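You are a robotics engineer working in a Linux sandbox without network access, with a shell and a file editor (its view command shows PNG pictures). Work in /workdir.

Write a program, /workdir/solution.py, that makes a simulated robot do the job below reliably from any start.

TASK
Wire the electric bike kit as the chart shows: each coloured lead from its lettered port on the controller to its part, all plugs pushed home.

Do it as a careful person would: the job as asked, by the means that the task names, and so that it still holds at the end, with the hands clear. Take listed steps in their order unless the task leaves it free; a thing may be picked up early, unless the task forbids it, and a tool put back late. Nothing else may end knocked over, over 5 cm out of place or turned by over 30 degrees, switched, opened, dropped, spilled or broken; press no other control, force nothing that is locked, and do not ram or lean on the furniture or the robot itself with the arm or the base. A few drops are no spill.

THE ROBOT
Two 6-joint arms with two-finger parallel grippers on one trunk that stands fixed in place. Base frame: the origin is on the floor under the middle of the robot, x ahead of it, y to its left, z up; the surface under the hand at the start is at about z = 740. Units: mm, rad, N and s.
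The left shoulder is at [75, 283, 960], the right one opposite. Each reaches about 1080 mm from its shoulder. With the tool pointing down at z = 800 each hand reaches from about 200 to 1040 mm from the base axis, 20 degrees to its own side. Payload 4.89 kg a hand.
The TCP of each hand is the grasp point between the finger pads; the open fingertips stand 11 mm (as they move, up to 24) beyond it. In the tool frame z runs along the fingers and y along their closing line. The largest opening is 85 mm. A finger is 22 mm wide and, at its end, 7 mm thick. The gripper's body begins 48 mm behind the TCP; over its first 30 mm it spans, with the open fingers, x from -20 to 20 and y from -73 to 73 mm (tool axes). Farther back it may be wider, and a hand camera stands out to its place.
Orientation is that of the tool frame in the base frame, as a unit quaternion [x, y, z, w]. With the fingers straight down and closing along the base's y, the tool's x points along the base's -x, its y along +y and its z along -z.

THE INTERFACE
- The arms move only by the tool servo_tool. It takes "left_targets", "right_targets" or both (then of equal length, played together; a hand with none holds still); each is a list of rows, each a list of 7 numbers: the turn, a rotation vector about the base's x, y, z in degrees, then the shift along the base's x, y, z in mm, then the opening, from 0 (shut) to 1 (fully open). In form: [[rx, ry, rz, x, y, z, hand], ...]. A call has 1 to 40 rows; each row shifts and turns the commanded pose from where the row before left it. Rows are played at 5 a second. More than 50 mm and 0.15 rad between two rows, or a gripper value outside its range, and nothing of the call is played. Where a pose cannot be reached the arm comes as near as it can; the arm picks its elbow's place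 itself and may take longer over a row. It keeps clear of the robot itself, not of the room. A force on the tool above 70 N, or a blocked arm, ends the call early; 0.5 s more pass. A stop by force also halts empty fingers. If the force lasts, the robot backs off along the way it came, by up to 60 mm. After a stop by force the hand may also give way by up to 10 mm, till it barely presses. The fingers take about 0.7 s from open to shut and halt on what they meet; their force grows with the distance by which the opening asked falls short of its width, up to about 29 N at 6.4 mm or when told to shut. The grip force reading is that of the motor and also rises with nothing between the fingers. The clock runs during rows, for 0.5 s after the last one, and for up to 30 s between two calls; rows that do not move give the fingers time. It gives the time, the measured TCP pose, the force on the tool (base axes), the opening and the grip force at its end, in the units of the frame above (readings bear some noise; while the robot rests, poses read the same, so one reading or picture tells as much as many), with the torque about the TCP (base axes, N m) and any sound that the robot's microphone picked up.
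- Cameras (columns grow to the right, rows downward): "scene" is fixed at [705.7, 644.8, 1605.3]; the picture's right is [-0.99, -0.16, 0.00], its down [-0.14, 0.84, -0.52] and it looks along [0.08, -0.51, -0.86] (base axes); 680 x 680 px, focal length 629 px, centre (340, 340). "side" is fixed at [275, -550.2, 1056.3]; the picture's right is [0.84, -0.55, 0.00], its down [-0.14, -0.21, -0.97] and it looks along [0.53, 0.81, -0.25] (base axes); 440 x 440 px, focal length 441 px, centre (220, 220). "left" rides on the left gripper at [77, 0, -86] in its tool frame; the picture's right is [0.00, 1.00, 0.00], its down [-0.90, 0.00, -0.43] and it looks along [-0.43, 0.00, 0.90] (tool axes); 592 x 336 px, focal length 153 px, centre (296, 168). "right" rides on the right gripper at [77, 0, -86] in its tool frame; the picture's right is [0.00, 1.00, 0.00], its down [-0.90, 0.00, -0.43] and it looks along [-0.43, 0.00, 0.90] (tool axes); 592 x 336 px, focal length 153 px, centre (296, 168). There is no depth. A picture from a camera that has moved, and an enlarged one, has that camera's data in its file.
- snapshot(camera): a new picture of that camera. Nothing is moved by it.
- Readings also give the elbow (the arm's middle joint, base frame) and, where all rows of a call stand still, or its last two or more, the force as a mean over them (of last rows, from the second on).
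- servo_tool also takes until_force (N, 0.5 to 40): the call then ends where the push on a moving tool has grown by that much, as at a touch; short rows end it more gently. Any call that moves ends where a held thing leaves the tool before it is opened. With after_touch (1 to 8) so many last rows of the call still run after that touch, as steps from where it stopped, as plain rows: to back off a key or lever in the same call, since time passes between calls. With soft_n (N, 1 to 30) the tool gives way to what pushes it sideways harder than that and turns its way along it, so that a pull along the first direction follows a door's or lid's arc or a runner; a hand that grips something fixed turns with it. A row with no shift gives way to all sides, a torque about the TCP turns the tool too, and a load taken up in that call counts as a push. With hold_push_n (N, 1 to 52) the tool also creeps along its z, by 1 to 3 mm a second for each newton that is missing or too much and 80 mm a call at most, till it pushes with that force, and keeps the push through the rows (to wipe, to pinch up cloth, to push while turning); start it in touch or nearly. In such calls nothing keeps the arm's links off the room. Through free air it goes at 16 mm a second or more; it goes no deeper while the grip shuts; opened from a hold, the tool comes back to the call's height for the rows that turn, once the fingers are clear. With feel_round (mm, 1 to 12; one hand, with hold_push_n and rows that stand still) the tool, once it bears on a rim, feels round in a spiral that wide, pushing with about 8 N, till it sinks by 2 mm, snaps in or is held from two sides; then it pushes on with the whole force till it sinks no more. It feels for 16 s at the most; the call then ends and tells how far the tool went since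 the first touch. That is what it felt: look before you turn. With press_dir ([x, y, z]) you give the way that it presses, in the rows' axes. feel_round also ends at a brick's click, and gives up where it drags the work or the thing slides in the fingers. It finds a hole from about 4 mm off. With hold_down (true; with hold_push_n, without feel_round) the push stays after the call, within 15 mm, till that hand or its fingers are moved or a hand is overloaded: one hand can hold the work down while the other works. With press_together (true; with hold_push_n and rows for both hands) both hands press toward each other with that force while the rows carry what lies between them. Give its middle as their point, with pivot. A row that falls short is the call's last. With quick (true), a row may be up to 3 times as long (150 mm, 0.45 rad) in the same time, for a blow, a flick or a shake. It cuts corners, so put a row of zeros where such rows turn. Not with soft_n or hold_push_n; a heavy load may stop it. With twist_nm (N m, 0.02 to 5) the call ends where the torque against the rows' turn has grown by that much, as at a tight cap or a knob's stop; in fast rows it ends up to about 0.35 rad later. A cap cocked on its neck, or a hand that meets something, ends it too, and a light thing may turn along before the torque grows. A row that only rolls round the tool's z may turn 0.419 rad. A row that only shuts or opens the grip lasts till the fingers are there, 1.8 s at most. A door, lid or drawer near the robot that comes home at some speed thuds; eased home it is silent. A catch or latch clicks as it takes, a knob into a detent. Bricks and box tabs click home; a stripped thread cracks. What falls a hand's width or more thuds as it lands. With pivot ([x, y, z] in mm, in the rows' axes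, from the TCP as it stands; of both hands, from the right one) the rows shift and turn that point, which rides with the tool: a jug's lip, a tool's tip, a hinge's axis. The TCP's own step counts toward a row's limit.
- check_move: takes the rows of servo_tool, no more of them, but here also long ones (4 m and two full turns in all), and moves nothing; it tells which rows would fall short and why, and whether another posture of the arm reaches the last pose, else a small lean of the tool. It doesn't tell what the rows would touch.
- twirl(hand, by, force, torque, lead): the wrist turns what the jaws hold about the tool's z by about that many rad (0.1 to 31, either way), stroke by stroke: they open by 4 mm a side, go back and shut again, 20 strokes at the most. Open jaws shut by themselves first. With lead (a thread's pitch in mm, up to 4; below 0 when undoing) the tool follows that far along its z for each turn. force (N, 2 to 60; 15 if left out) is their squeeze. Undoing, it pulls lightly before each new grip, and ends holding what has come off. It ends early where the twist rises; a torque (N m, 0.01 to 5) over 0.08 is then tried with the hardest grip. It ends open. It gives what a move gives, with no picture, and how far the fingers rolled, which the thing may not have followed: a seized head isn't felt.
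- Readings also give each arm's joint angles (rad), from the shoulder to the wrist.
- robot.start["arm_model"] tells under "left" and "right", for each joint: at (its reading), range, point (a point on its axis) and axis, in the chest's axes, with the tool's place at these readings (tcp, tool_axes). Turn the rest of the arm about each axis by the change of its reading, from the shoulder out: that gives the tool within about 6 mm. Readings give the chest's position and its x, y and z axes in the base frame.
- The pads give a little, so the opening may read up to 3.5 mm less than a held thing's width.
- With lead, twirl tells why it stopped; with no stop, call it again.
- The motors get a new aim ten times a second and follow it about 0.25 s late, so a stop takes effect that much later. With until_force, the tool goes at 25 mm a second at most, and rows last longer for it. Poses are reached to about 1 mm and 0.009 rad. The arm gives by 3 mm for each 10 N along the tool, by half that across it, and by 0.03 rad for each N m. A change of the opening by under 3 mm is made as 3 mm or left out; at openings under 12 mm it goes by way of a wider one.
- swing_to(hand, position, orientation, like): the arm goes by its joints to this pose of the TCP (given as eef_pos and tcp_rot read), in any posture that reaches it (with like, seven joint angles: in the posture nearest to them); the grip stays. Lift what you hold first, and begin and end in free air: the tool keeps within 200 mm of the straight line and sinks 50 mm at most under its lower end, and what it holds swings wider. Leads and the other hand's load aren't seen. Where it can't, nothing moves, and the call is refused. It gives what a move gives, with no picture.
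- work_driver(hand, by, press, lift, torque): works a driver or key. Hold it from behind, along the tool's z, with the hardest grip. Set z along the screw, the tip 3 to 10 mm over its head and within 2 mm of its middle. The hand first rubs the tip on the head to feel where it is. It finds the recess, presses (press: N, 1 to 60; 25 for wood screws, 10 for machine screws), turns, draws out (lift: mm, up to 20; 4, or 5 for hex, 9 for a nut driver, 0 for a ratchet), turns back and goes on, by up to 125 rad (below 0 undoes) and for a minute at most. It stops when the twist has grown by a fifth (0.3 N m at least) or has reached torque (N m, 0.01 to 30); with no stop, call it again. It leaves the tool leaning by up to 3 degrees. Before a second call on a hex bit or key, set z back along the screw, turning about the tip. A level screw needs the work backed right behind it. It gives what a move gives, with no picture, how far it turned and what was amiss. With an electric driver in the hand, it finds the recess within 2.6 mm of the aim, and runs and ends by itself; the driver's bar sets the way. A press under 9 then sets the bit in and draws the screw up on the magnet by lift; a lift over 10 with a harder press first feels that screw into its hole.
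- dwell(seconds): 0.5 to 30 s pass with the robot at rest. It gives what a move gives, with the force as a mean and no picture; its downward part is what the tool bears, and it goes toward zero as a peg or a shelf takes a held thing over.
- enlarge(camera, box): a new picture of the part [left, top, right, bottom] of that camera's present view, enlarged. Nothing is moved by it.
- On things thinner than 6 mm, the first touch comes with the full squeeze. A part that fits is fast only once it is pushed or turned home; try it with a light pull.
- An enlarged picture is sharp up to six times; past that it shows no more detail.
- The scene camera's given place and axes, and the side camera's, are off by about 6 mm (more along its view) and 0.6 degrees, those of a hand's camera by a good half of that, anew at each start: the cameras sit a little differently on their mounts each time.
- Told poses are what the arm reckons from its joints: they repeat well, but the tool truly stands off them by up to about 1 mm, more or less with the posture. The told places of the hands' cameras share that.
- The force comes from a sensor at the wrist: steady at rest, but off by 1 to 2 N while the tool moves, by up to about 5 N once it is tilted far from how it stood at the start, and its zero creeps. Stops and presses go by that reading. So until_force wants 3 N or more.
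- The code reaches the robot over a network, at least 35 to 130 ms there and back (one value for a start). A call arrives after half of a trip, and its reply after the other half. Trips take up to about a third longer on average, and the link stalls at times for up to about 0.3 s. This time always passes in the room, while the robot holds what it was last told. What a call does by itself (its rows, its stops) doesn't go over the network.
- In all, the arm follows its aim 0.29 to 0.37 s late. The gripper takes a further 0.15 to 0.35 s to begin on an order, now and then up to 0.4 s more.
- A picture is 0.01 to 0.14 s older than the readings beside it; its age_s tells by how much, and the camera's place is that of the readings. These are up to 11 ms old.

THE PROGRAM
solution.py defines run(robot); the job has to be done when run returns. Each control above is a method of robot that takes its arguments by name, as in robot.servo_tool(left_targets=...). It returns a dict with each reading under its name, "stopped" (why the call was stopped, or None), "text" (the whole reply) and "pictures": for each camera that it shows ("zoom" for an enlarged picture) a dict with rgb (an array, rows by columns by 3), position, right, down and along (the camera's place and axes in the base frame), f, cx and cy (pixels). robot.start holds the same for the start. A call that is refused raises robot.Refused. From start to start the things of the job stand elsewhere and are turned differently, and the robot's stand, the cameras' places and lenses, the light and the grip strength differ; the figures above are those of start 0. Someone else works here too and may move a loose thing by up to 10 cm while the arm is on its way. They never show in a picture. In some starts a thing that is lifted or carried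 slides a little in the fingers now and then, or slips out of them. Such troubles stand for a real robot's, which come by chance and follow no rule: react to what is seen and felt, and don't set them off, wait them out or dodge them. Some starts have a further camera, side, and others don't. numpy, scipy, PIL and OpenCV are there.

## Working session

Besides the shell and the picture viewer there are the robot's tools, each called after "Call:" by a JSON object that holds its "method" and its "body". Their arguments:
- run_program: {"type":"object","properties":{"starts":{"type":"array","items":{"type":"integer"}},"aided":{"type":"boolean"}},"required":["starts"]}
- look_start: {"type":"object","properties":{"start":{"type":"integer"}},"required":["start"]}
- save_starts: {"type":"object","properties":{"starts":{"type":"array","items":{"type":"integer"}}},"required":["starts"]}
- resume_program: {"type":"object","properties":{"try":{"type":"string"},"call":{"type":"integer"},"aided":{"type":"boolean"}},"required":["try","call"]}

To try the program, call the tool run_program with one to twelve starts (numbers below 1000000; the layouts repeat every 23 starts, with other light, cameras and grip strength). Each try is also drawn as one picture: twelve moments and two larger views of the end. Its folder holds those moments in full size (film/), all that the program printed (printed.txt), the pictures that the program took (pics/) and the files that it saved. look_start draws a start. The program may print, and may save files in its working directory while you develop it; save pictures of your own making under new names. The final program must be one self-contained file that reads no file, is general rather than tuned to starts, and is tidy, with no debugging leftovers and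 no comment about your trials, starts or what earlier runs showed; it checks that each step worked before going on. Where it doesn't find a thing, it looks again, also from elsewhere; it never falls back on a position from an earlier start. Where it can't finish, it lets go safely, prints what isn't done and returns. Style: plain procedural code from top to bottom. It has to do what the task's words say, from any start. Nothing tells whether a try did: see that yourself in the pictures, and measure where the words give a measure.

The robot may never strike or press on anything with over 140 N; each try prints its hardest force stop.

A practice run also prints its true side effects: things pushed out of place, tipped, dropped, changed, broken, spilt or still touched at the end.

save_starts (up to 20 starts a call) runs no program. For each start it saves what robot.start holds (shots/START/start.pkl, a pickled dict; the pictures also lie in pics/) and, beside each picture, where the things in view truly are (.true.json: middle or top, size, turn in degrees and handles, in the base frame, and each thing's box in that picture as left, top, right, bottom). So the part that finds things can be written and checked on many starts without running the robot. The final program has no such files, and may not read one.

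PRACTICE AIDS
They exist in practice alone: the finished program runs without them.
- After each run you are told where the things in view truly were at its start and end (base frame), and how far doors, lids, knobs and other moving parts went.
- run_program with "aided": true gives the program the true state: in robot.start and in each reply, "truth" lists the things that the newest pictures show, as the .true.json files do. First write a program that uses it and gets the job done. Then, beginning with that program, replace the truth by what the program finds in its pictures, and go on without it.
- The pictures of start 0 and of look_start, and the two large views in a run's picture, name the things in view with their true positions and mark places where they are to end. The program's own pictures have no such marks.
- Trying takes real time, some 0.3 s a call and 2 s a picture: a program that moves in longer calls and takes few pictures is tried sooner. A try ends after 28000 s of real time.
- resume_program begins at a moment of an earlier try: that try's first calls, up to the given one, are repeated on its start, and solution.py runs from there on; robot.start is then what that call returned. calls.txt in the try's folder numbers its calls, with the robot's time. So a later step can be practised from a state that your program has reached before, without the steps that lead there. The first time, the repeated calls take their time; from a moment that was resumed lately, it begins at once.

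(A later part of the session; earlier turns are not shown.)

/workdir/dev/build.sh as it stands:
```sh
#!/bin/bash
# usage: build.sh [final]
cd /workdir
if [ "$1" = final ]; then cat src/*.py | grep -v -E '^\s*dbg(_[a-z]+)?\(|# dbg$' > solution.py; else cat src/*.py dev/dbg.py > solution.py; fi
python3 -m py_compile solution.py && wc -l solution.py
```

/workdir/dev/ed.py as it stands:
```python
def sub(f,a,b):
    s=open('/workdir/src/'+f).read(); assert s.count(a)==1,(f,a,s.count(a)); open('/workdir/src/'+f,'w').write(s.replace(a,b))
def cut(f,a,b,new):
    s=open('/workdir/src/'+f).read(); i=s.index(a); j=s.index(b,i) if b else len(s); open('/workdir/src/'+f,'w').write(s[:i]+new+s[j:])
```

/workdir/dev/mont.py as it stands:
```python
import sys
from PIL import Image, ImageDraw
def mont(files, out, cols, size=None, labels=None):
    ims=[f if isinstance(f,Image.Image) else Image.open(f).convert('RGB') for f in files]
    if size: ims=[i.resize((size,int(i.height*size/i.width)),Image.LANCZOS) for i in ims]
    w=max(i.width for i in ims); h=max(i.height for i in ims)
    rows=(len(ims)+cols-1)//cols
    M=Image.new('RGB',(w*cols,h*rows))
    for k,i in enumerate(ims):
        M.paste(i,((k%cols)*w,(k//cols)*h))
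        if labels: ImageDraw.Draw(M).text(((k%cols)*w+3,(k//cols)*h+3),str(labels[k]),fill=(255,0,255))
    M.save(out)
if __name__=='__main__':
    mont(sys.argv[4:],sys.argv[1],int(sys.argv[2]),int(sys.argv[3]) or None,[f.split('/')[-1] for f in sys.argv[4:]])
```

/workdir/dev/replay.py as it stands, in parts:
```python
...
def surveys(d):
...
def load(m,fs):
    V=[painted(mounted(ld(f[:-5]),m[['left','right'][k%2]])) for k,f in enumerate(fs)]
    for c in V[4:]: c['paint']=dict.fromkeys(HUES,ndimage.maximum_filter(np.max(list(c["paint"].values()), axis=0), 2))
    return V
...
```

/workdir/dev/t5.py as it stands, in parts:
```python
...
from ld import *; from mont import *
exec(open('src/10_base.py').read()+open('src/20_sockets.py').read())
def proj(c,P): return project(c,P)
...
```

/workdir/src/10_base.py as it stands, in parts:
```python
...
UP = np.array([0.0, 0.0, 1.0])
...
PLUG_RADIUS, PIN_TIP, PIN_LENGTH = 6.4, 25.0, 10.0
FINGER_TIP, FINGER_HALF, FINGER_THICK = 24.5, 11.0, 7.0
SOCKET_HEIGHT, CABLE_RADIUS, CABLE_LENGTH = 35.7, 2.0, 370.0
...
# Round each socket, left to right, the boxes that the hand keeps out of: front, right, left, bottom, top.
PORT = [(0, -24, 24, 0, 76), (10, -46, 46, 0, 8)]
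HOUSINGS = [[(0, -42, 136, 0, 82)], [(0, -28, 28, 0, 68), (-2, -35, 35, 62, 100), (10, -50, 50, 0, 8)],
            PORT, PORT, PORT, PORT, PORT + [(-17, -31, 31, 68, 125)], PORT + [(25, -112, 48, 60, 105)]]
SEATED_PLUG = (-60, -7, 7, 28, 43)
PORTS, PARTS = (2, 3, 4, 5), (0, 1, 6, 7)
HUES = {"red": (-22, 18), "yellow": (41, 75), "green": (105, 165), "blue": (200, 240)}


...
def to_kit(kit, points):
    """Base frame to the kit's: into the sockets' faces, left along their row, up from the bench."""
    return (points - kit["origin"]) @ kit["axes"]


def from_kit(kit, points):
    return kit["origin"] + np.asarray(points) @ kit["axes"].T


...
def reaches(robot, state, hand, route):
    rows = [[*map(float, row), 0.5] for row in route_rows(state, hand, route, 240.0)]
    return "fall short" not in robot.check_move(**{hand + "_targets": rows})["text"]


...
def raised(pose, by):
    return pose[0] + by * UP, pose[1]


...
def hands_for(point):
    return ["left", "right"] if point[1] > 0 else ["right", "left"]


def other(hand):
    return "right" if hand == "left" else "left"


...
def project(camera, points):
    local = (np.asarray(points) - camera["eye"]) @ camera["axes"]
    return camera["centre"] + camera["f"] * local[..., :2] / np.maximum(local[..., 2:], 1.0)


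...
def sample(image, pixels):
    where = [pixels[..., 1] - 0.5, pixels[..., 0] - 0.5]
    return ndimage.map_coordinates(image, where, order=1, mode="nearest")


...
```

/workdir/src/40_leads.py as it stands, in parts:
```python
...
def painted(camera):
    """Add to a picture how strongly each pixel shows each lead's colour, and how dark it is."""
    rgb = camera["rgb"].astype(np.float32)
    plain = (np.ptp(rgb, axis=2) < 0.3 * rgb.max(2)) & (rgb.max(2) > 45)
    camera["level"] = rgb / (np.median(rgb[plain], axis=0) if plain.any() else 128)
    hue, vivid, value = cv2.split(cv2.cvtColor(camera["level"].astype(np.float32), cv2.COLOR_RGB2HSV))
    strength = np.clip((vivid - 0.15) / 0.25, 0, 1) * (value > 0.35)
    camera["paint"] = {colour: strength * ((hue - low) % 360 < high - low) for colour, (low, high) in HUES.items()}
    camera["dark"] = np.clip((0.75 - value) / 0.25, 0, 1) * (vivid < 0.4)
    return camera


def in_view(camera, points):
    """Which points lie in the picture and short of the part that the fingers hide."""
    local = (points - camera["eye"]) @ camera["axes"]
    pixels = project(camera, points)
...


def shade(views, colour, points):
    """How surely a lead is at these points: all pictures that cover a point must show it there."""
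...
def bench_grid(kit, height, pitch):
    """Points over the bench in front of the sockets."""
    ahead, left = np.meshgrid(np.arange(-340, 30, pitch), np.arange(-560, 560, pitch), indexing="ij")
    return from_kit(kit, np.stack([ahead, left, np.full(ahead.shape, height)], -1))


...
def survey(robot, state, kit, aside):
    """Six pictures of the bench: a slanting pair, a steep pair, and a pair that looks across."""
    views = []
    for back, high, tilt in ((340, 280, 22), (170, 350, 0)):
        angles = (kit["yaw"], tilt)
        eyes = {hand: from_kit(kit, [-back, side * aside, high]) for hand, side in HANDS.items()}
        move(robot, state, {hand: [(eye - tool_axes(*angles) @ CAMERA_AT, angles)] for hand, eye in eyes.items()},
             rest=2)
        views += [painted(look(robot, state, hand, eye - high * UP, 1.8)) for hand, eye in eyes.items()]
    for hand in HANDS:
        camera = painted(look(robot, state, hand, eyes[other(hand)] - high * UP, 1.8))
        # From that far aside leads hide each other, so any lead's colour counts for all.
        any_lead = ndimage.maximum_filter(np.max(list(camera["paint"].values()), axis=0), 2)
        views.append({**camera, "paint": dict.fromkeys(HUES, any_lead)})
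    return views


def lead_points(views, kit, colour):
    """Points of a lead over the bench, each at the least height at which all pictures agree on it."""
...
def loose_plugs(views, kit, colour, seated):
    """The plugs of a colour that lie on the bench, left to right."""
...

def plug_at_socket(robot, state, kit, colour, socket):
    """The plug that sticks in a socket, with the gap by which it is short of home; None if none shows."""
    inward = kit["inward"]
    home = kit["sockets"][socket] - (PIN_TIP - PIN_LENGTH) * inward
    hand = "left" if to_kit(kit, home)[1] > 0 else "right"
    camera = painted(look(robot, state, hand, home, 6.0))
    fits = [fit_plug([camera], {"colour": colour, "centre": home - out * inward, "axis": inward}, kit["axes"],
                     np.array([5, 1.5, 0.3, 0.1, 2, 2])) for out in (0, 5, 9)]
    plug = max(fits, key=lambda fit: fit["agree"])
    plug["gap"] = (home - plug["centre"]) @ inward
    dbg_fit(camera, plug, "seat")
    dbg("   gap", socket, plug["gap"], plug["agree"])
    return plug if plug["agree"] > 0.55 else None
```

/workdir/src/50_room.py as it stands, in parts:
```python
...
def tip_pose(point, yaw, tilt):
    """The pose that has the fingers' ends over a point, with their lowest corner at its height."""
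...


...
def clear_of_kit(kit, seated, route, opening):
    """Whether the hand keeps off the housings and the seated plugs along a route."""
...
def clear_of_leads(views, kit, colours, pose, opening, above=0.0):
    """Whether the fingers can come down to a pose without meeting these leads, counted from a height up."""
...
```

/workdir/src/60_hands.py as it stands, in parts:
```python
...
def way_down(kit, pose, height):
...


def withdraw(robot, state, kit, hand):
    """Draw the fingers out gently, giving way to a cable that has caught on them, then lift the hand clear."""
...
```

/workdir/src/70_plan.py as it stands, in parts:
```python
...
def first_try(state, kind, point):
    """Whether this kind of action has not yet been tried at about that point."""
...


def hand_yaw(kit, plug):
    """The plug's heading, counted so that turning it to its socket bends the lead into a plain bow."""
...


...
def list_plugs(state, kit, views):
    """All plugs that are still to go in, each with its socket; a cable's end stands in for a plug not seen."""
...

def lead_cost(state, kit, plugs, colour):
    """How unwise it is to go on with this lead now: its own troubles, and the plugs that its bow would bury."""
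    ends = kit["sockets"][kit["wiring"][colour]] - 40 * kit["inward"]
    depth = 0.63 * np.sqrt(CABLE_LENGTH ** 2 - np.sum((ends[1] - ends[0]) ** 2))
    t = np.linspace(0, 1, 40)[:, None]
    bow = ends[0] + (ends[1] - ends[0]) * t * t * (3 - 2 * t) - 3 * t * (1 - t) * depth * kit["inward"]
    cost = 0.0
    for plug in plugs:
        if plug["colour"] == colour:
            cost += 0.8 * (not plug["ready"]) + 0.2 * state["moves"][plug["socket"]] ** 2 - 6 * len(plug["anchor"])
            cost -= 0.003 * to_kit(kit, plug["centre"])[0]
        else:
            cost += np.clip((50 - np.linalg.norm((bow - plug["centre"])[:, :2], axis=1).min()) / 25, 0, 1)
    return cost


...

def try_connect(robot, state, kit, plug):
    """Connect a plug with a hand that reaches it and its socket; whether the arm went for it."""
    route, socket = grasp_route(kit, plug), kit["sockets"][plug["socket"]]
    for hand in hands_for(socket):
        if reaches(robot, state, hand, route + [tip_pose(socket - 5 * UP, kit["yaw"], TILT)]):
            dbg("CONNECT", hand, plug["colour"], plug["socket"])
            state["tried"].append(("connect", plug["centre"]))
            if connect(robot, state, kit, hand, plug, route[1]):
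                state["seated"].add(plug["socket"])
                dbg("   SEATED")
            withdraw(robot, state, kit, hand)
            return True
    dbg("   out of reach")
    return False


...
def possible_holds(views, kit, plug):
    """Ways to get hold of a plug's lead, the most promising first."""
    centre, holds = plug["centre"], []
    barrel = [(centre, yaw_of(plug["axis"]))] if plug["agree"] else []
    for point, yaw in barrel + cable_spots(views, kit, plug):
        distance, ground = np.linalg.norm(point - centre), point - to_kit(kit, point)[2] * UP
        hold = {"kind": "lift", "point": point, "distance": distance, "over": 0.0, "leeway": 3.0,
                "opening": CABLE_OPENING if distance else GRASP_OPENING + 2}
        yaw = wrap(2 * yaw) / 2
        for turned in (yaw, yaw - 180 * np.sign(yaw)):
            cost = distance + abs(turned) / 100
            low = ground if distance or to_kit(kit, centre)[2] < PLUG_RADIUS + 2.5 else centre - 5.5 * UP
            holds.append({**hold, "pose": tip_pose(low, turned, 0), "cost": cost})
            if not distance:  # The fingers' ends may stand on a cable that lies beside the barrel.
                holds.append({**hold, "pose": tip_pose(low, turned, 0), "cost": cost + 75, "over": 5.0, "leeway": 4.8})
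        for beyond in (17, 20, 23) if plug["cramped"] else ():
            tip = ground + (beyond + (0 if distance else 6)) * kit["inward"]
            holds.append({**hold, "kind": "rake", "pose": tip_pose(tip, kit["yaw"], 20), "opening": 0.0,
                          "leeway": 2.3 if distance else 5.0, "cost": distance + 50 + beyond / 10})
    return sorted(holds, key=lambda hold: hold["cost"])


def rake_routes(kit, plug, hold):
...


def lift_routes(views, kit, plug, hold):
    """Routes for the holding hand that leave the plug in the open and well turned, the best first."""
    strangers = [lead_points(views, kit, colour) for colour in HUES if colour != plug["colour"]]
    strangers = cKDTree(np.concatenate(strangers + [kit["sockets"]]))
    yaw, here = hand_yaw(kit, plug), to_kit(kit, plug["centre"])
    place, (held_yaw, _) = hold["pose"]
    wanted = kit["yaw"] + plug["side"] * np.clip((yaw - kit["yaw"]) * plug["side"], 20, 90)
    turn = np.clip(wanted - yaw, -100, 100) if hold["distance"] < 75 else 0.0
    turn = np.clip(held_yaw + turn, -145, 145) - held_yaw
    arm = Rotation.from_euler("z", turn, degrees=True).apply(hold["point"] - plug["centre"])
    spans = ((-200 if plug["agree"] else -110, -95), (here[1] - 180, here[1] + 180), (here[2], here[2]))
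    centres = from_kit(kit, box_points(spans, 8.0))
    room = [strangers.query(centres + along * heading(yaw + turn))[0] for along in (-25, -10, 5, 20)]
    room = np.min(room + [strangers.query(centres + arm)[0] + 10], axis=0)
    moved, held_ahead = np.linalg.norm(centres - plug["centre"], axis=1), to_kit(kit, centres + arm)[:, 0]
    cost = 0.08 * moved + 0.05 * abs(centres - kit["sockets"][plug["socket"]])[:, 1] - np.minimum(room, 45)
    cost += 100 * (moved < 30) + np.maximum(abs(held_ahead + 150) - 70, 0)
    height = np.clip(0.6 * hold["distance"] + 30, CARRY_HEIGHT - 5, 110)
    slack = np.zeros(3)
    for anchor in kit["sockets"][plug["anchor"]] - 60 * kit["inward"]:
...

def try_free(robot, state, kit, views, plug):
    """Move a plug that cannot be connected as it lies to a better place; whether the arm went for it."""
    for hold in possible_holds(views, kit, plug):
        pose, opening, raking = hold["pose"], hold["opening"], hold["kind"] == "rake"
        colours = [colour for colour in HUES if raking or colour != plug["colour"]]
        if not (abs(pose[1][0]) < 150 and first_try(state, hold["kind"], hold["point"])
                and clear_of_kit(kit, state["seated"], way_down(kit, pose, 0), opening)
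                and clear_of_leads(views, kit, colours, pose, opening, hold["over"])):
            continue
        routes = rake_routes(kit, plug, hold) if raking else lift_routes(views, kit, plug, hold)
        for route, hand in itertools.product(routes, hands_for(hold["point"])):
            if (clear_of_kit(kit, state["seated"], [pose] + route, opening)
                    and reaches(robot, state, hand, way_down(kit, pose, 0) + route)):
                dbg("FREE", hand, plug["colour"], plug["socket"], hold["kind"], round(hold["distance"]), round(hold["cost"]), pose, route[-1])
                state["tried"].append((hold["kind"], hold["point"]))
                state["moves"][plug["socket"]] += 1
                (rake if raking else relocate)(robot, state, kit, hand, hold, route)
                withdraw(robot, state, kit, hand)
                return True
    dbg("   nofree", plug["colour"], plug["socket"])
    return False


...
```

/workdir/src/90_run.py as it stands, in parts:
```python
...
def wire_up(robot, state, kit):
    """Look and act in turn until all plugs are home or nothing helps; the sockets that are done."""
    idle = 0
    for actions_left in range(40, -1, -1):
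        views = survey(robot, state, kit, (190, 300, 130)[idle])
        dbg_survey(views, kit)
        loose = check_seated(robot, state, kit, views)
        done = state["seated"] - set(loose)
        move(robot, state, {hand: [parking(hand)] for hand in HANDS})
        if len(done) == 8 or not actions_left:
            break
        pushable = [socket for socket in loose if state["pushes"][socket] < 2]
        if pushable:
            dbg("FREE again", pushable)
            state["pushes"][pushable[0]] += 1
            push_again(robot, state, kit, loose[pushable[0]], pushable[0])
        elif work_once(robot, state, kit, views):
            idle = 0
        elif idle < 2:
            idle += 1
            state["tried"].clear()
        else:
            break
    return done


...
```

View /workdir/v/a.png

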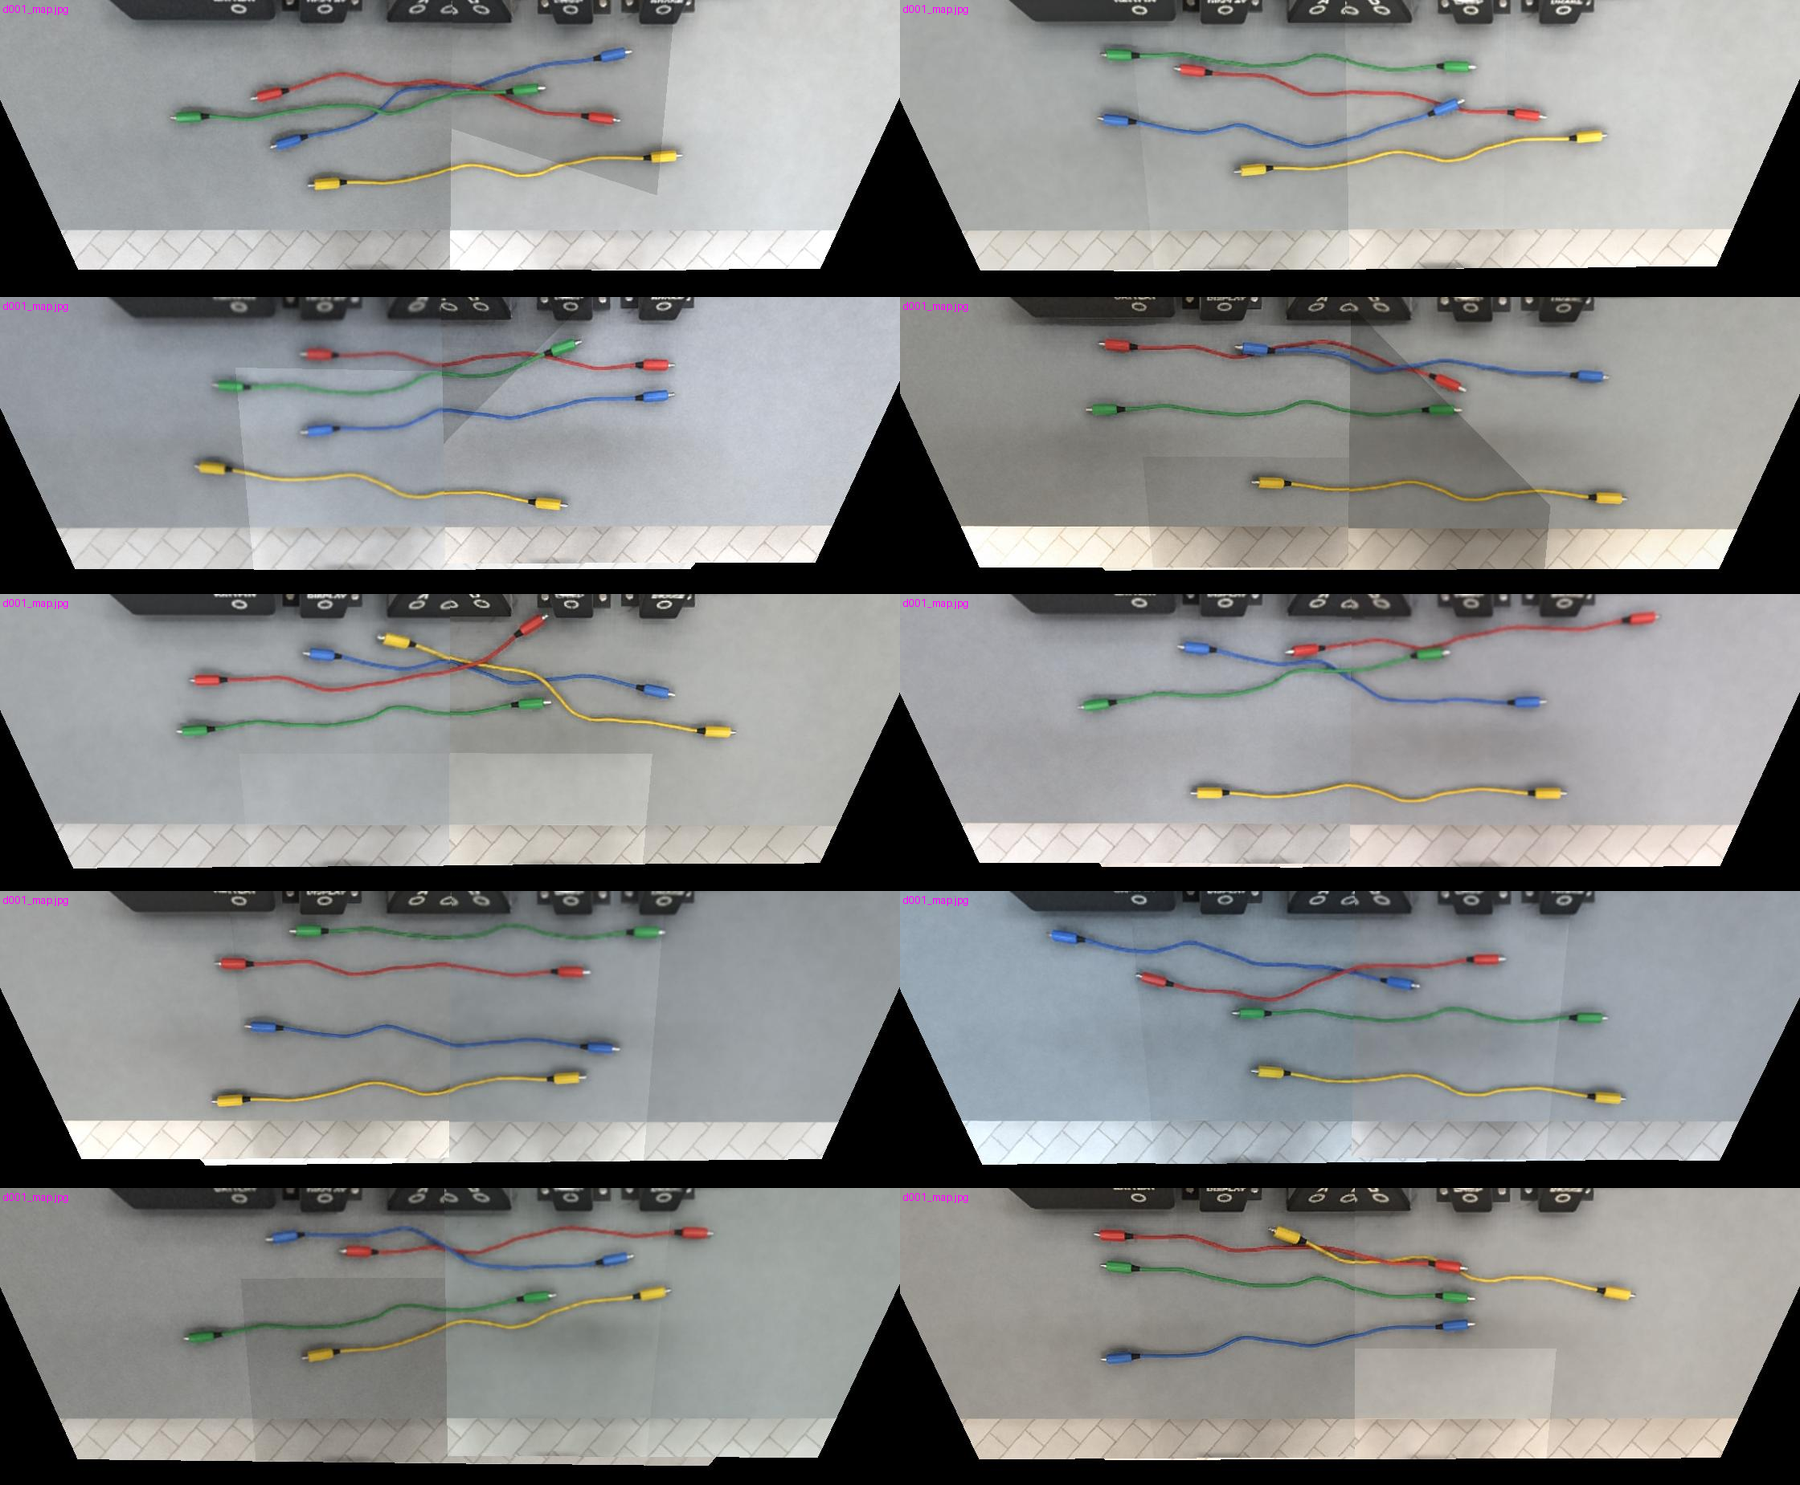

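```bash
cd /workdir && cat > /tmp/t1.py <<'E'
import sys; sys.argv=sys.argv[:1]
exec(open('/workdir/dev/replay.py').read())
dbg=lambda *a:None
m,kit,S=surveys('/workdir/runs/015_start9'); V=load(m,S[2])
state={"seated": set(), "tried": [], "moves": [0] * 8}
P=list_plugs(state,kit,V); p=[q for q in P if q['socket']==1][0]
for h in possible_holds(V,kit,p):
    if h['kind']=='rake' and abs(h['cost']-h['distance']-51.7)<.01:
        print(to_kit(kit,h['point']).round(),round(h['distance']),clear_of_kit(kit,[],way_down(kit,h['pose'],0),0),clear_of_leads(V,kit,list(HUES),h['pose'],0,0))
for s in (0,1,2,3,4,5,7,9,10,11,13,14):
    m,kit,S=surveys(f'/workdir/runs/015_start{s}'); V=load(m,S[0]); out=f'{s}: '
    for c in HUES:
        y=np.sort(to_kit(kit,lead_points(V,kit,c))[:,1]); y=y[(y>y[0]+50)&(y<y[-1]-50)]; g=np.diff(y)
        out+=f' {c} {g[g>3].sum():.0f}'
    print(out)
E
python3 /tmp/t1.py; python3 -c "
import json,glob;print(json.load(open(glob.glob('/workdir/shots/0/pics/*scene*.true.json')[0]))['things'][1])"
```

```text
[-21. 175.   6.] 0 False True
[-19. 135.   2.] 41 False True
[-19. 126.   2.] 49 False True
[-18. 117.   2.] 59 False True
[-17. 106.   2.] 70 False True
[-18.  97.   2.] 78 False True
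[-26.  34.   2.] 141 False True
[-27.  26.   2.] 149 False True
[-28.  16.   2.] 160 False True
[-28.   5.   2.] 171 False True
[-28.  -3.   2.] 179 False True
0:  red 62 yellow 0 green 80 blue 58
1:  red 40 yellow 0 green 0 blue 0
2:  red 84 yellow 0 green 96 blue 0
3:  red 122 yellow 0 green 0 blue 74
4:  red 0 yellow 0 green 36 blue 0
5:  red 32 yellow 50 green 0 blue 44
7:  red 44 yellow 0 green 36 blue 14
9:  red 0 yellow 0 green 190 blue 0
10:  red 48 yellow 0 green 0 blue 28
11:  red 36 yellow 0 green 0 blue 48
13:  red 4 yellow 0 green 66 blue 0
14:  red 46 yellow 106 green 0 blue 0
{'name': 'green plug', 'centre': [731.0, 427.0, 746.0], 'size': [13.0, 13.0, 50.0], 'yaw': -177.0, 'tilt': 90, 'foot_top_z': [738.0, 754.0], 'box': [350, 509, 361, 546]}
```

```bash
cd /workdir && cat > /tmp/t1.py <<'E'
import sys; sys.argv=sys.argv[:1]
exec(open('/workdir/dev/replay.py').read())
from PIL import Image
dbg=lambda *a:None
rows=[]
for s,c in ((9,'green'),(13,'green')):
    m,kit,S=surveys(f'/workdir/runs/015_start{s}'); V=load(m,S[0])
    g=bench_grid(kit,2.5,1.0)[::-1,::-1][10:150,200:900]
    col=[]
    for v in V:
        uv=project(v,g); a=sample(v['paint'][c],uv); iv=in_view(v,g)
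        rgb=cv2.remap(v['rgb'],(uv[...,0]-.5).astype(np.float32),(uv[...,1]-.5).astype(np.float32),cv2.INTER_LINEAR)
        rgb[a>0.6]=(255,0,255); rgb[~iv]//=3
        col.append(rgb)
    rows.append(np.vstack(col))
Image.fromarray(np.hstack(rows)).save('v/a.png')
E
python3 /tmp/t1.py
```

```text
(no output)
```

View /workdir/v/a.png

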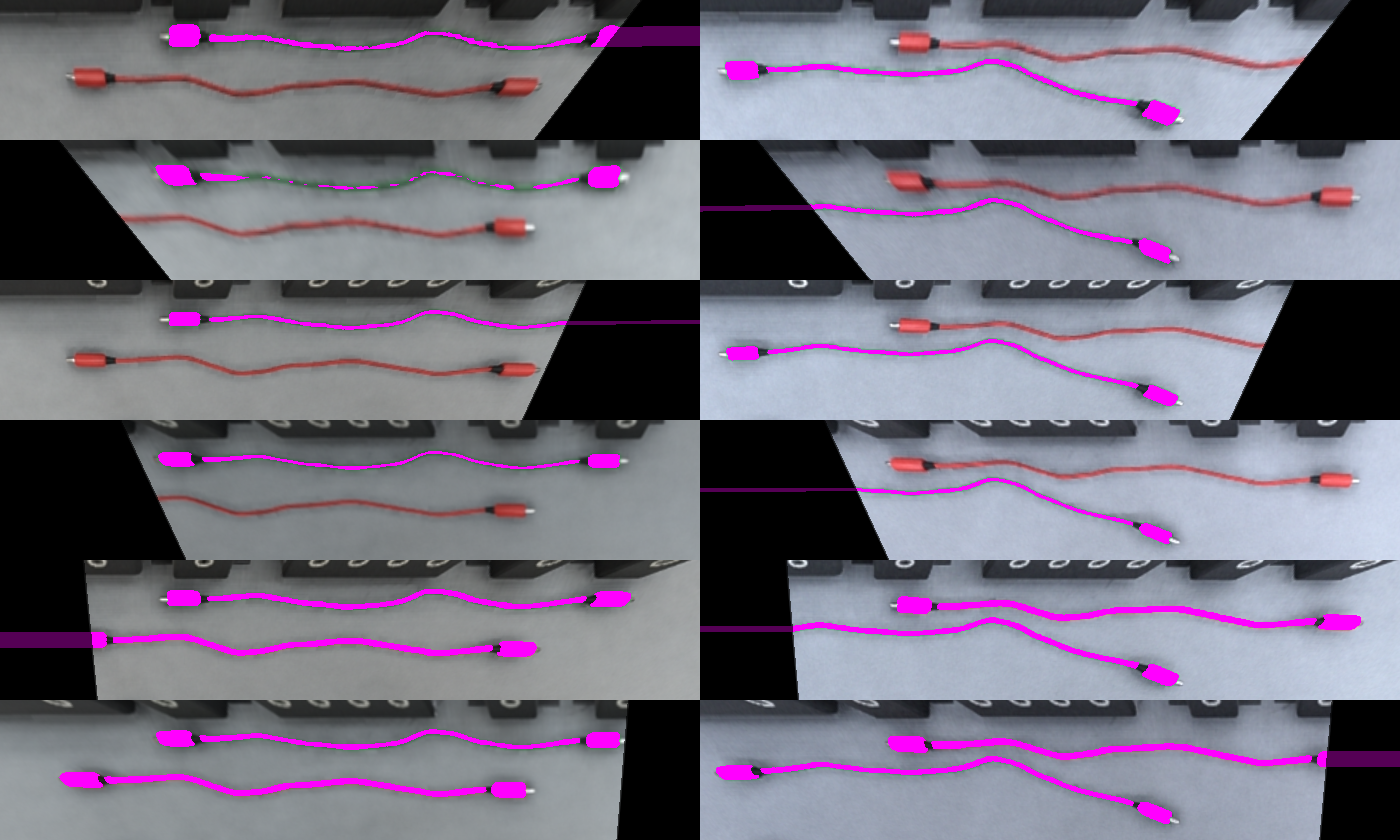

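```bash
cd /workdir && cat > /tmp/e.py <<'E'
exec(open('/workdir/dev/ed.py').read())
sub('40_leads.py','''    strength = np.clip((vivid - 0.15) / 0.25, 0, 1) * (value > 0.35)
''','''    excess = np.maximum(vivid - 0.12, 0) * (value > 0.35)
    # A thin cable in a soft picture is pale, so colour is rated against the strongest that is near.
    strength = np.minimum(excess / np.clip(0.75 * ndimage.maximum_filter(excess, 5), 0.1, 0.28), 1)
''')
E
python3 /tmp/e.py; cat > /tmp/t1.py <<'E'
import sys; sys.argv=sys.argv[:1]
exec(open('/workdir/dev/replay.py').read())
dbg=lambda *a:None
for s in (0,1,2,3,4,5,7,9,10,11,13,14):
    m,kit,S=surveys(f'/workdir/runs/015_start{s}'); V=load(m,S[0]); out=f'{s}: '
    for c in HUES:
        P=loose_plugs(V,kit,c,[])
        y=np.sort(to_kit(kit,lead_points(V,kit,c))[:,1]); n=len(y); y=y[(y>y[0]+50)&(y<y[-1]-50)]; g=np.diff(y)
        grid=bench_grid(kit,3,1.0); Y=to_kit(kit,grid[0])[:,1]
        w=np.where(Y>0,shade(V[2:3],c,grid).sum(0),shade(V[3:4],c,grid).sum(0))
        ys=sorted(to_kit(kit,p['centre'])[1] for p in P); w=w[(Y>ys[0]+32)&(Y<ys[-1]-32)]
        out+=f' | {c} {len(P)} {min(p["agree"] for p in P):.2f} n{n} gap{g[g>3].sum():.0f} {w.min()/np.median(w):.2f} {(w<.5*np.median(w)).sum()}'
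    print(out)
E
python3 /tmp/t1.py
```

```text
0:  | red 2 1.00 n503 gap60 0.00 16 | yellow 2 1.00 n560 gap0 0.73 0 | green 2 0.97 n356 gap70 0.57 0 | blue 2 0.99 n443 gap58 0.00 45
1:  | red 2 0.99 n518 gap40 0.00 25 | yellow 2 0.87 n580 gap0 0.80 0 | green 2 0.97 n483 gap0 0.86 0 | blue 2 0.99 n474 gap0 0.88 0
2:  | red 2 0.99 n502 gap20 0.00 11 | yellow 2 1.00 n512 gap0 0.76 0 | green 2 0.94 n444 gap0 0.72 0 | blue 2 1.00 n515 gap0 0.86 0
3:  | red 2 0.98 n414 gap122 0.00 46 | yellow 2 1.00 n456 gap0 0.82 0 | green 2 0.97 n430 gap0 0.90 0 | blue 2 0.99 n404 gap72 0.58 0
4:  | red 2 0.95 n516 gap0 0.87 0 | yellow 2 0.91 n523 gap0 0.60 0 | green 2 0.95 n357 gap16 0.90 0 | blue 2 0.93 n478 gap0 0.93 0
5:  | red 2 0.98 n411 gap32 0.78 0 | yellow 2 0.99 n578 gap50 0.00 17 | green 2 0.98 n380 gap0 0.90 0 | blue 2 0.99 n464 gap44 0.00 20
7:  | red 2 0.95 n550 gap44 0.26 9 | yellow 2 1.00 n535 gap0 0.75 0 | green 2 0.95 n446 gap6 0.78 0 | blue 2 0.97 n537 gap14 0.00 7
9:  | red 2 0.99 n566 gap0 0.90 0 | yellow 2 1.00 n500 gap0 0.74 0 | green 2 0.92 n485 gap0 0.84 0 | blue 2 1.00 n489 gap0 0.91 0
10:  | red 2 0.97 n468 gap56 0.77 0 | yellow 2 0.99 n544 gap0 0.72 0 | green 2 0.95 n430 gap0 0.88 0 | blue 2 0.95 n548 gap28 0.00 14
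11:  | red 2 0.98 n559 gap36 0.00 13 | yellow 2 1.00 n569 gap0 0.68 0 | green 2 0.97 n410 gap0 0.85 0 | blue 2 0.93 n474 gap46 0.60 0
13:  | red 2 0.99 n453 gap4 0.87 0 | yellow 2 1.00 n517 gap0 0.85 0 | green 2 0.95 n408 gap24 0.85 0 | blue 2 0.86 n474 gap0 0.91 0
14:  | red 2 0.99 n470 gap46 0.00 15 | yellow 2 0.99 n468 gap106 0.00 56 | green 2 0.99 n477 gap0 0.89 0 | blue 2 0.96 n515 gap0 0.93 0
```

```bash
cd /workdir && cat > /tmp/e.py <<'E'
exec(open('/workdir/dev/ed.py').read())
cut('10_base.py','PORT = [','SEATED_PLUG','''PORT, PLATE = (0, -24, 24, 0, 76), (10, -46, 46, 0, 8)
HOUSINGS = [[(0, -42, 136, 0, 82)], [(0, -28, 28, 0, 68), (-2, -35, 35, 62, 100), (10, -50, 50, 0, 8)],
            [PORT], [PORT], [PORT], [PORT],
            [PORT, PLATE, (-17, -31, 31, 68, 125)], [PORT, PLATE, (25, -112, 48, 60, 105)]]
''')
sub('10_base.py','PORTS, PARTS = (2, 3, 4, 5), (0, 1, 6, 7)','''PORTS, PARTS = (2, 3, 4, 5), (0, 1, 6, 7)
# Where the leads are laid out before they are plugged in: two lanes that end near each end of the bench.
NEAR_LANE, FAR_LANE, LANE_END = -115.0, -200.0, 510.0''')
sub('10_base.py','FINGER_TIP, FINGER_HALF','FINGER_TIP, FINGER_HALF')
sub('40_leads.py','np.arange(-560, 560, pitch)','np.arange(-590, 590, pitch)')
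sub('40_leads.py','eye - high * UP, 1.8)) for hand','eye - high * UP, 1.7)) for hand')
sub('40_leads.py','eyes[other(hand)] - high * UP, 1.8))','eyes[other(hand)] - high * UP, 1.7))')
sub('40_leads.py','def plug_at_socket','''def lies_under(views, kit, colour, plugs):
    """Whether a lead that runs along the bench is hidden by another one somewhere between its plugs."""
    grid = bench_grid(kit, CABLE_RADIUS + 1, 1.0)
    left, ends = to_kit(kit, grid[0])[:, 1], [to_kit(kit, plug["centre"])[1] for plug in plugs]
    widths = np.where(left > 0, shade(views[2:3], colour, grid).sum(0), shade(views[3:4], colour, grid).sum(0))
    widths = widths[(left > min(ends) + 32) & (left < max(ends) - 32)]
    return bool(len(widths) and widths.min() < 0.4 * np.median(widths))


def plug_at_socket''')
sub('90_run.py','(190, 300, 130)','(230, 330, 140)')
cut('70_plan.py','def lead_cost','def try_connect','')
sub('70_plan.py','''        for beyond in (17, 20, 23) if plug["cramped"] else ():
            tip = ground + (beyond + (0 if distance else 6)) * kit["inward"]
            holds.append({**hold, "kind": "rake", "pose": tip_pose(tip, kit["yaw"], 20), "opening": 0.0,
                          "leeway": 2.3 if distance else 5.0, "cost": distance + 50 + beyond / 10})
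''','''        for beyond, tilt in ((17, 20), (20, 20), (23, 20), (15.5, 30)) if plug["cramped"] else ():
            tip = ground + (beyond + (0 if distance else 0.3 * tilt)) * kit["inward"]
            holds.append({**hold, "kind": "rake", "pose": tip_pose(tip, kit["yaw"], tilt), "opening": 0.0,
                          "leeway": 2.3 if distance else 5.0, "cost": distance + 30 + tilt + beyond / 10})
''')
sub('70_plan.py','''    spans = ((-200 if plug["agree"] else -110, -95), (here[1] - 180, here[1] + 180), (here[2], here[2]))
''','''    along_bench = np.clip([here[1] - 180, here[1] + 180], -LANE_END, LANE_END)
    spans = ((FAR_LANE if plug["agree"] else -110, -95), along_bench, (here[2], here[2]))
''')
cut('70_plan.py','def try_free',None,'''def draw_routes(kit, plug, hold):
    """The route that draws a lead along its length, by its outer plug, to the end of its lane."""
    if hold["kind"] == "rake" or hold["distance"] > 62 or not plug["agree"]:
        return []
    (place, (held_yaw, _)), outward = hold["pose"], plug["side"] * kit["axes"][:, 1]
    turn = np.clip(held_yaw + kit["yaw"] + 90 * plug["side"] - hand_yaw(kit, plug), -145, 145) - held_yaw
    arm = Rotation.from_euler("z", turn, degrees=True).apply(hold["point"] - plug["centre"])
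    centre = from_kit(kit, [plug["lane"], plug["side"] * LANE_END, to_kit(kit, plug["centre"])[2]])
    goal = (place + centre + arm - hold["point"], (held_yaw + turn, 0))
    return [[raised(hold["pose"], 35), (goal[0] - 80 * outward + 120 * UP, goal[1]), goal]]


def try_move(robot, state, kit, views, plug, drawing=False):
    """Draw a lead to its lane, or move a plug that lies badly to a better place; whether the arm went for it."""
    for hold in possible_holds(views, kit, plug):
        pose, opening, raking = hold["pose"], hold["opening"], hold["kind"] == "rake"
        colours = [colour for colour in HUES if raking or colour != plug["colour"]]
        if not (abs(pose[1][0]) < 150 and first_try(state, hold["kind"], hold["point"])
                and clear_of_kit(kit, state["seated"], way_down(kit, pose, 0), opening)
                and clear_of_leads(views, kit, colours, pose, opening, hold["over"])):
            continue
        if drawing:
            routes = draw_routes(kit, plug, hold)
        else:
            routes = rake_routes(kit, plug, hold) if raking else lift_routes(views, kit, plug, hold)
        for route, hand in itertools.product(routes, hands_for(hold["point"])):
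            if (clear_of_kit(kit, state["seated"], [pose] + route, opening)
                    and reaches(robot, state, hand, way_down(kit, pose, 0) + route)):
                dbg("FREE", hand, plug["colour"], plug["socket"], "draw" if drawing else hold["kind"], round(hold["distance"]), round(hold["cost"]), pose, route[-1])
                state["tried"].append((hold["kind"], hold["point"]))
                state["moves"][plug["socket"]] += 1
                (rake if raking else relocate)(robot, state, kit, hand, hold, route)
                withdraw(robot, state, kit, hand)
                return True
    dbg("   nodraw" if drawing else "   nofree", plug["colour"], plug["socket"])
    return False


def leads_astray(state, kit, views, plugs):
    """The outer plugs of the loose leads that do not yet lie to their part's side of the controller."""
    astray, outer = [], [plug for plug in plugs if plug["socket"] in PARTS]
    for plug in outer:
        own = [p for p in plugs if p["colour"] == plug["colour"]]
        inner_end, outer_end = sorted(plug["side"] * to_kit(kit, p["centre"])[1] for p in (own[0], own[-1]))
        if not plug["anchor"] and (inner_end < 40 or outer_end < 380) and state["moves"][plug["socket"]] < 5:
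            beside = [to_kit(kit, p["centre"]) for p in outer if p["side"] == plug["side"] and p is not plug]
            own_place = to_kit(kit, plug["centre"])[0]
            near = all(place[0] < ((NEAR_LANE + FAR_LANE) / 2 if abs(place[1]) > 380 else own_place) for place in beside)
            astray.append({**plug, "lane": NEAR_LANE if near else FAR_LANE,
                           "under": lies_under(views, kit, plug["colour"], own)})
    return astray


def work_once(robot, state, kit, views):
    """Do the next thing that can be done; whether there was one.

    The leads are first drawn aside, the topmost first. Then the controller's ends go in, then the parts' ends,
    from the middle outwards. In that order no lead comes to lie over a plug that is still loose.
    """
    plugs = list_plugs(state, kit, views)
    dbg("plugs", [(p["colour"], p["socket"], to_kit(kit, p["centre"]).round().tolist(), round(hand_yaw(kit, p)), round(p["agree"], 2), p["cramped"]) for p in plugs])
    astray = leads_astray(state, kit, views, plugs)
    dbg("astray", [p["colour"][0] + "u" * p["under"] + str(-int(p["lane"])) for p in astray]) if astray else None
    for under, drawing, plug in itertools.product((False, True), (True, False), astray):
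        if plug["under"] == under and try_move(robot, state, kit, views, plug, drawing):
            return True
    ports = sorted((p for p in plugs if p["socket"] in PORTS), key=lambda p: -to_kit(kit, p["centre"])[0])
    parts = sorted((p for p in plugs if p["socket"] in PARTS), key=lambda p: abs(p["socket"] - np.mean(PORTS)))
    for group in (ports, parts):
        if (any(try_connect(robot, state, kit, plug) for plug in group if plug["ready"])
                or any(try_move(robot, state, kit, views, plug) for plug in group if state["moves"][plug["socket"]] < 9)):
            return True
    return False
''')
E
python3 /tmp/e.py; grep -n "CABLE_LENGTH\|try_free" src/*.py; for s in 9 0 1 7; do python3 dev/replay.py runs/015_start$s 0 | grep -v 'connect?' | cut -c1-300; done; python3 dev/replay.py runs/015_start9 5 0 4 3 6 5 7| cut -c1-300;  for s in 0 1 3 4 7 10 13 14; do grep -E '^\s+gap' runs/015_start$s/log.txt | tail -8 | awk '{printf "%s:%s ", $2,$3}'; echo; done
```

```text
src/10_base.py:24:SOCKET_HEIGHT, CABLE_RADIUS, CABLE_LENGTH = 35.7, 2.0, 370.0
src/70_plan.py:135:        length = (CABLE_LENGTH - 45 - hold["distance"]) * (plug["agree"] > 0)
plugs [('green', 1, [-21.0, 176.0, 6.0], 90, (0.95), 60), ('green', 2, [-24.0, -244.0, 8.0], -98, (0.92), 70), ('yellow', 3, [-231.0, 272.0, 7.0], 94, (1.0), 0), ('yellow', 6, [-203.0, -147.0, 7.0], -86, (1.0), 0), ('red', 0, [-62.0, 268.0, 6.0], 90, (1.0), 10), ('red', 4, [-71.0, -152.0, 6.0], -91,
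astray ['g115', 'y200', 'r200', 'b115']
   nodraw green 1
FREE right yellow 6 draw 0 1 ([695.1, -242.1, 764.1] (-85.64 0)) ([699.5, -605.5, 764.1] (-89.85 0))
cpu 6.7373270988464355
plugs [('green', 1, [-117.0, 323.0, 6.0], 94, (0.97), 0), ('green', 2, [-82.0, -96.0, 5.0], -83, (0.97), 0), ('yellow', 3, [-199.0, 153.0, 6.0], 94, (1.0), 0), ('yellow', 6, [-166.0, -265.0, 6.0], -86, (1.0), 0), ('red', 0, [-89.0, 224.0, 6.0], 103, (1.0), 0), ('red', 4, [-118.0, -189.0, 7.0], -96, 
astray ['g200', 'y200', 'ru115', 'bu115']
FREE left green 1 draw 0 1 ([729.0, 427.3, 764.5] (-86.31 0)) ([645.5, 614.5, 764.5] (-89.88 0))
cpu 5.670072317123413
plugs [('green', 1, [-40.0, 285.0, 6.0], 89, (0.99), 40), ('green', 2, [-54.0, -134.0, 6.0], -92, (0.97), 40), ('yellow', 3, [-182.0, 121.0, 6.0], 97, (0.87), 0), ('yellow', 6, [-141.0, -297.0, 6.0], -86, (1.0), 0), ('red', 0, [-58.0, 195.0, 6.0], 83, (0.99), 20), ('red', 4, [-114.0, -221.0, 6.0], -
astray ['g115', 'y200', 'ru200', 'b115']
   nodraw green 1
FREE right yellow 6 draw 0 1 ([707.0, -342.1, 764.2] (-85.56 0)) ([648.4, -555.4, 764.2] (-89.95 0))
cpu 7.718419551849365
plugs [('green', 1, [-109.0, 313.0, 7.0], 99, (0.99), 0), ('green', 2, [-46.0, -102.0, 6.0], -83, (0.95), 30), ('yellow', 3, [-218.0, 174.0, 6.0], 90, (1.0), 0), ('yellow', 6, [-218.0, -246.0, 7.0], -90, (1.0), 0), ('red', 0, [-41.0, 57.0, 6.0], 97, (0.97), 40), ('red', 4, [-3.0, -361.0, 7.0], -86, 
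astray ['g200', 'y200', 'ru115', 'bu115']
FREE left green 1 draw 0 1 ([738.0, 417.6, 764.3] (-80.66 0)) ([647.5, 615.2, 764.3] (-90.05 0))
cpu 6.281012058258057
 connect? green 1 [True, True, True, False, True]
 connect? green 2 [True, True, True, False, True]
plugs [('green', 1, [-21.0, 175.0, 6.0], 90, (0.95), 60), ('green', 2, [-24.0, -244.0, 8.0], -96, (0.92), 50)]
astray ['gu115']
   nodraw green 1
FREE left green 1 rake 70 131 ([884.1, 11.0, 766.3] (0.15 30)) ([788.3, 10.8, 766.3] (0.15 30))
cpu 4.130888223648071
1:1.16 2:-0.15 3:-0.56 6:0.58 0:-0.62 4:0.16 5:0.25 7:0.64 
1:0.53 2:-0.06 3:-0.01 6:0.48 0:1.01 4:0.01 5:0.22 7:2.1 
1:0.26 2:0.51 3:0.38 6:1.14 0:-0.28 4:0.62 5:1.67 7:1.23 
1:0.82 2:0.66 3:0.72 6:-0.83 0:0.22 4:-0.61 5:-0.75 7:-0.7 
1:-0.42 2:-0.7 3:-0.36 6:-0.74 0:0.11 4:-0.53 5:-0.19 7:-0.11 
1:-0.45 2:-0.18 3:0.01 6:0.37 0:-0.53 4:-0.11 5:-0.17 7:0.25 
1:1.09 2:0.89 3:0.95 6:-1.21 0:0.62 4:-0.63 5:-0.83 7:-0.62 
1:0.92 2:0.68 3:0.7 6:0.24 0:1.61 4:-0.24 5:0.81 7:0.52 
```

```bash
cd /workdir && python3 dev/mont.py v/a.png 3 640 $(ls runs/015_start1/d*seat.jpg | tail -3) $(ls runs/015_start13/d*seat.jpg | tail -8 | head -4) $(ls runs/015_start0/d*seat.jpg | head -2); dev/build.sh
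```

```text
1205 solution.py
```

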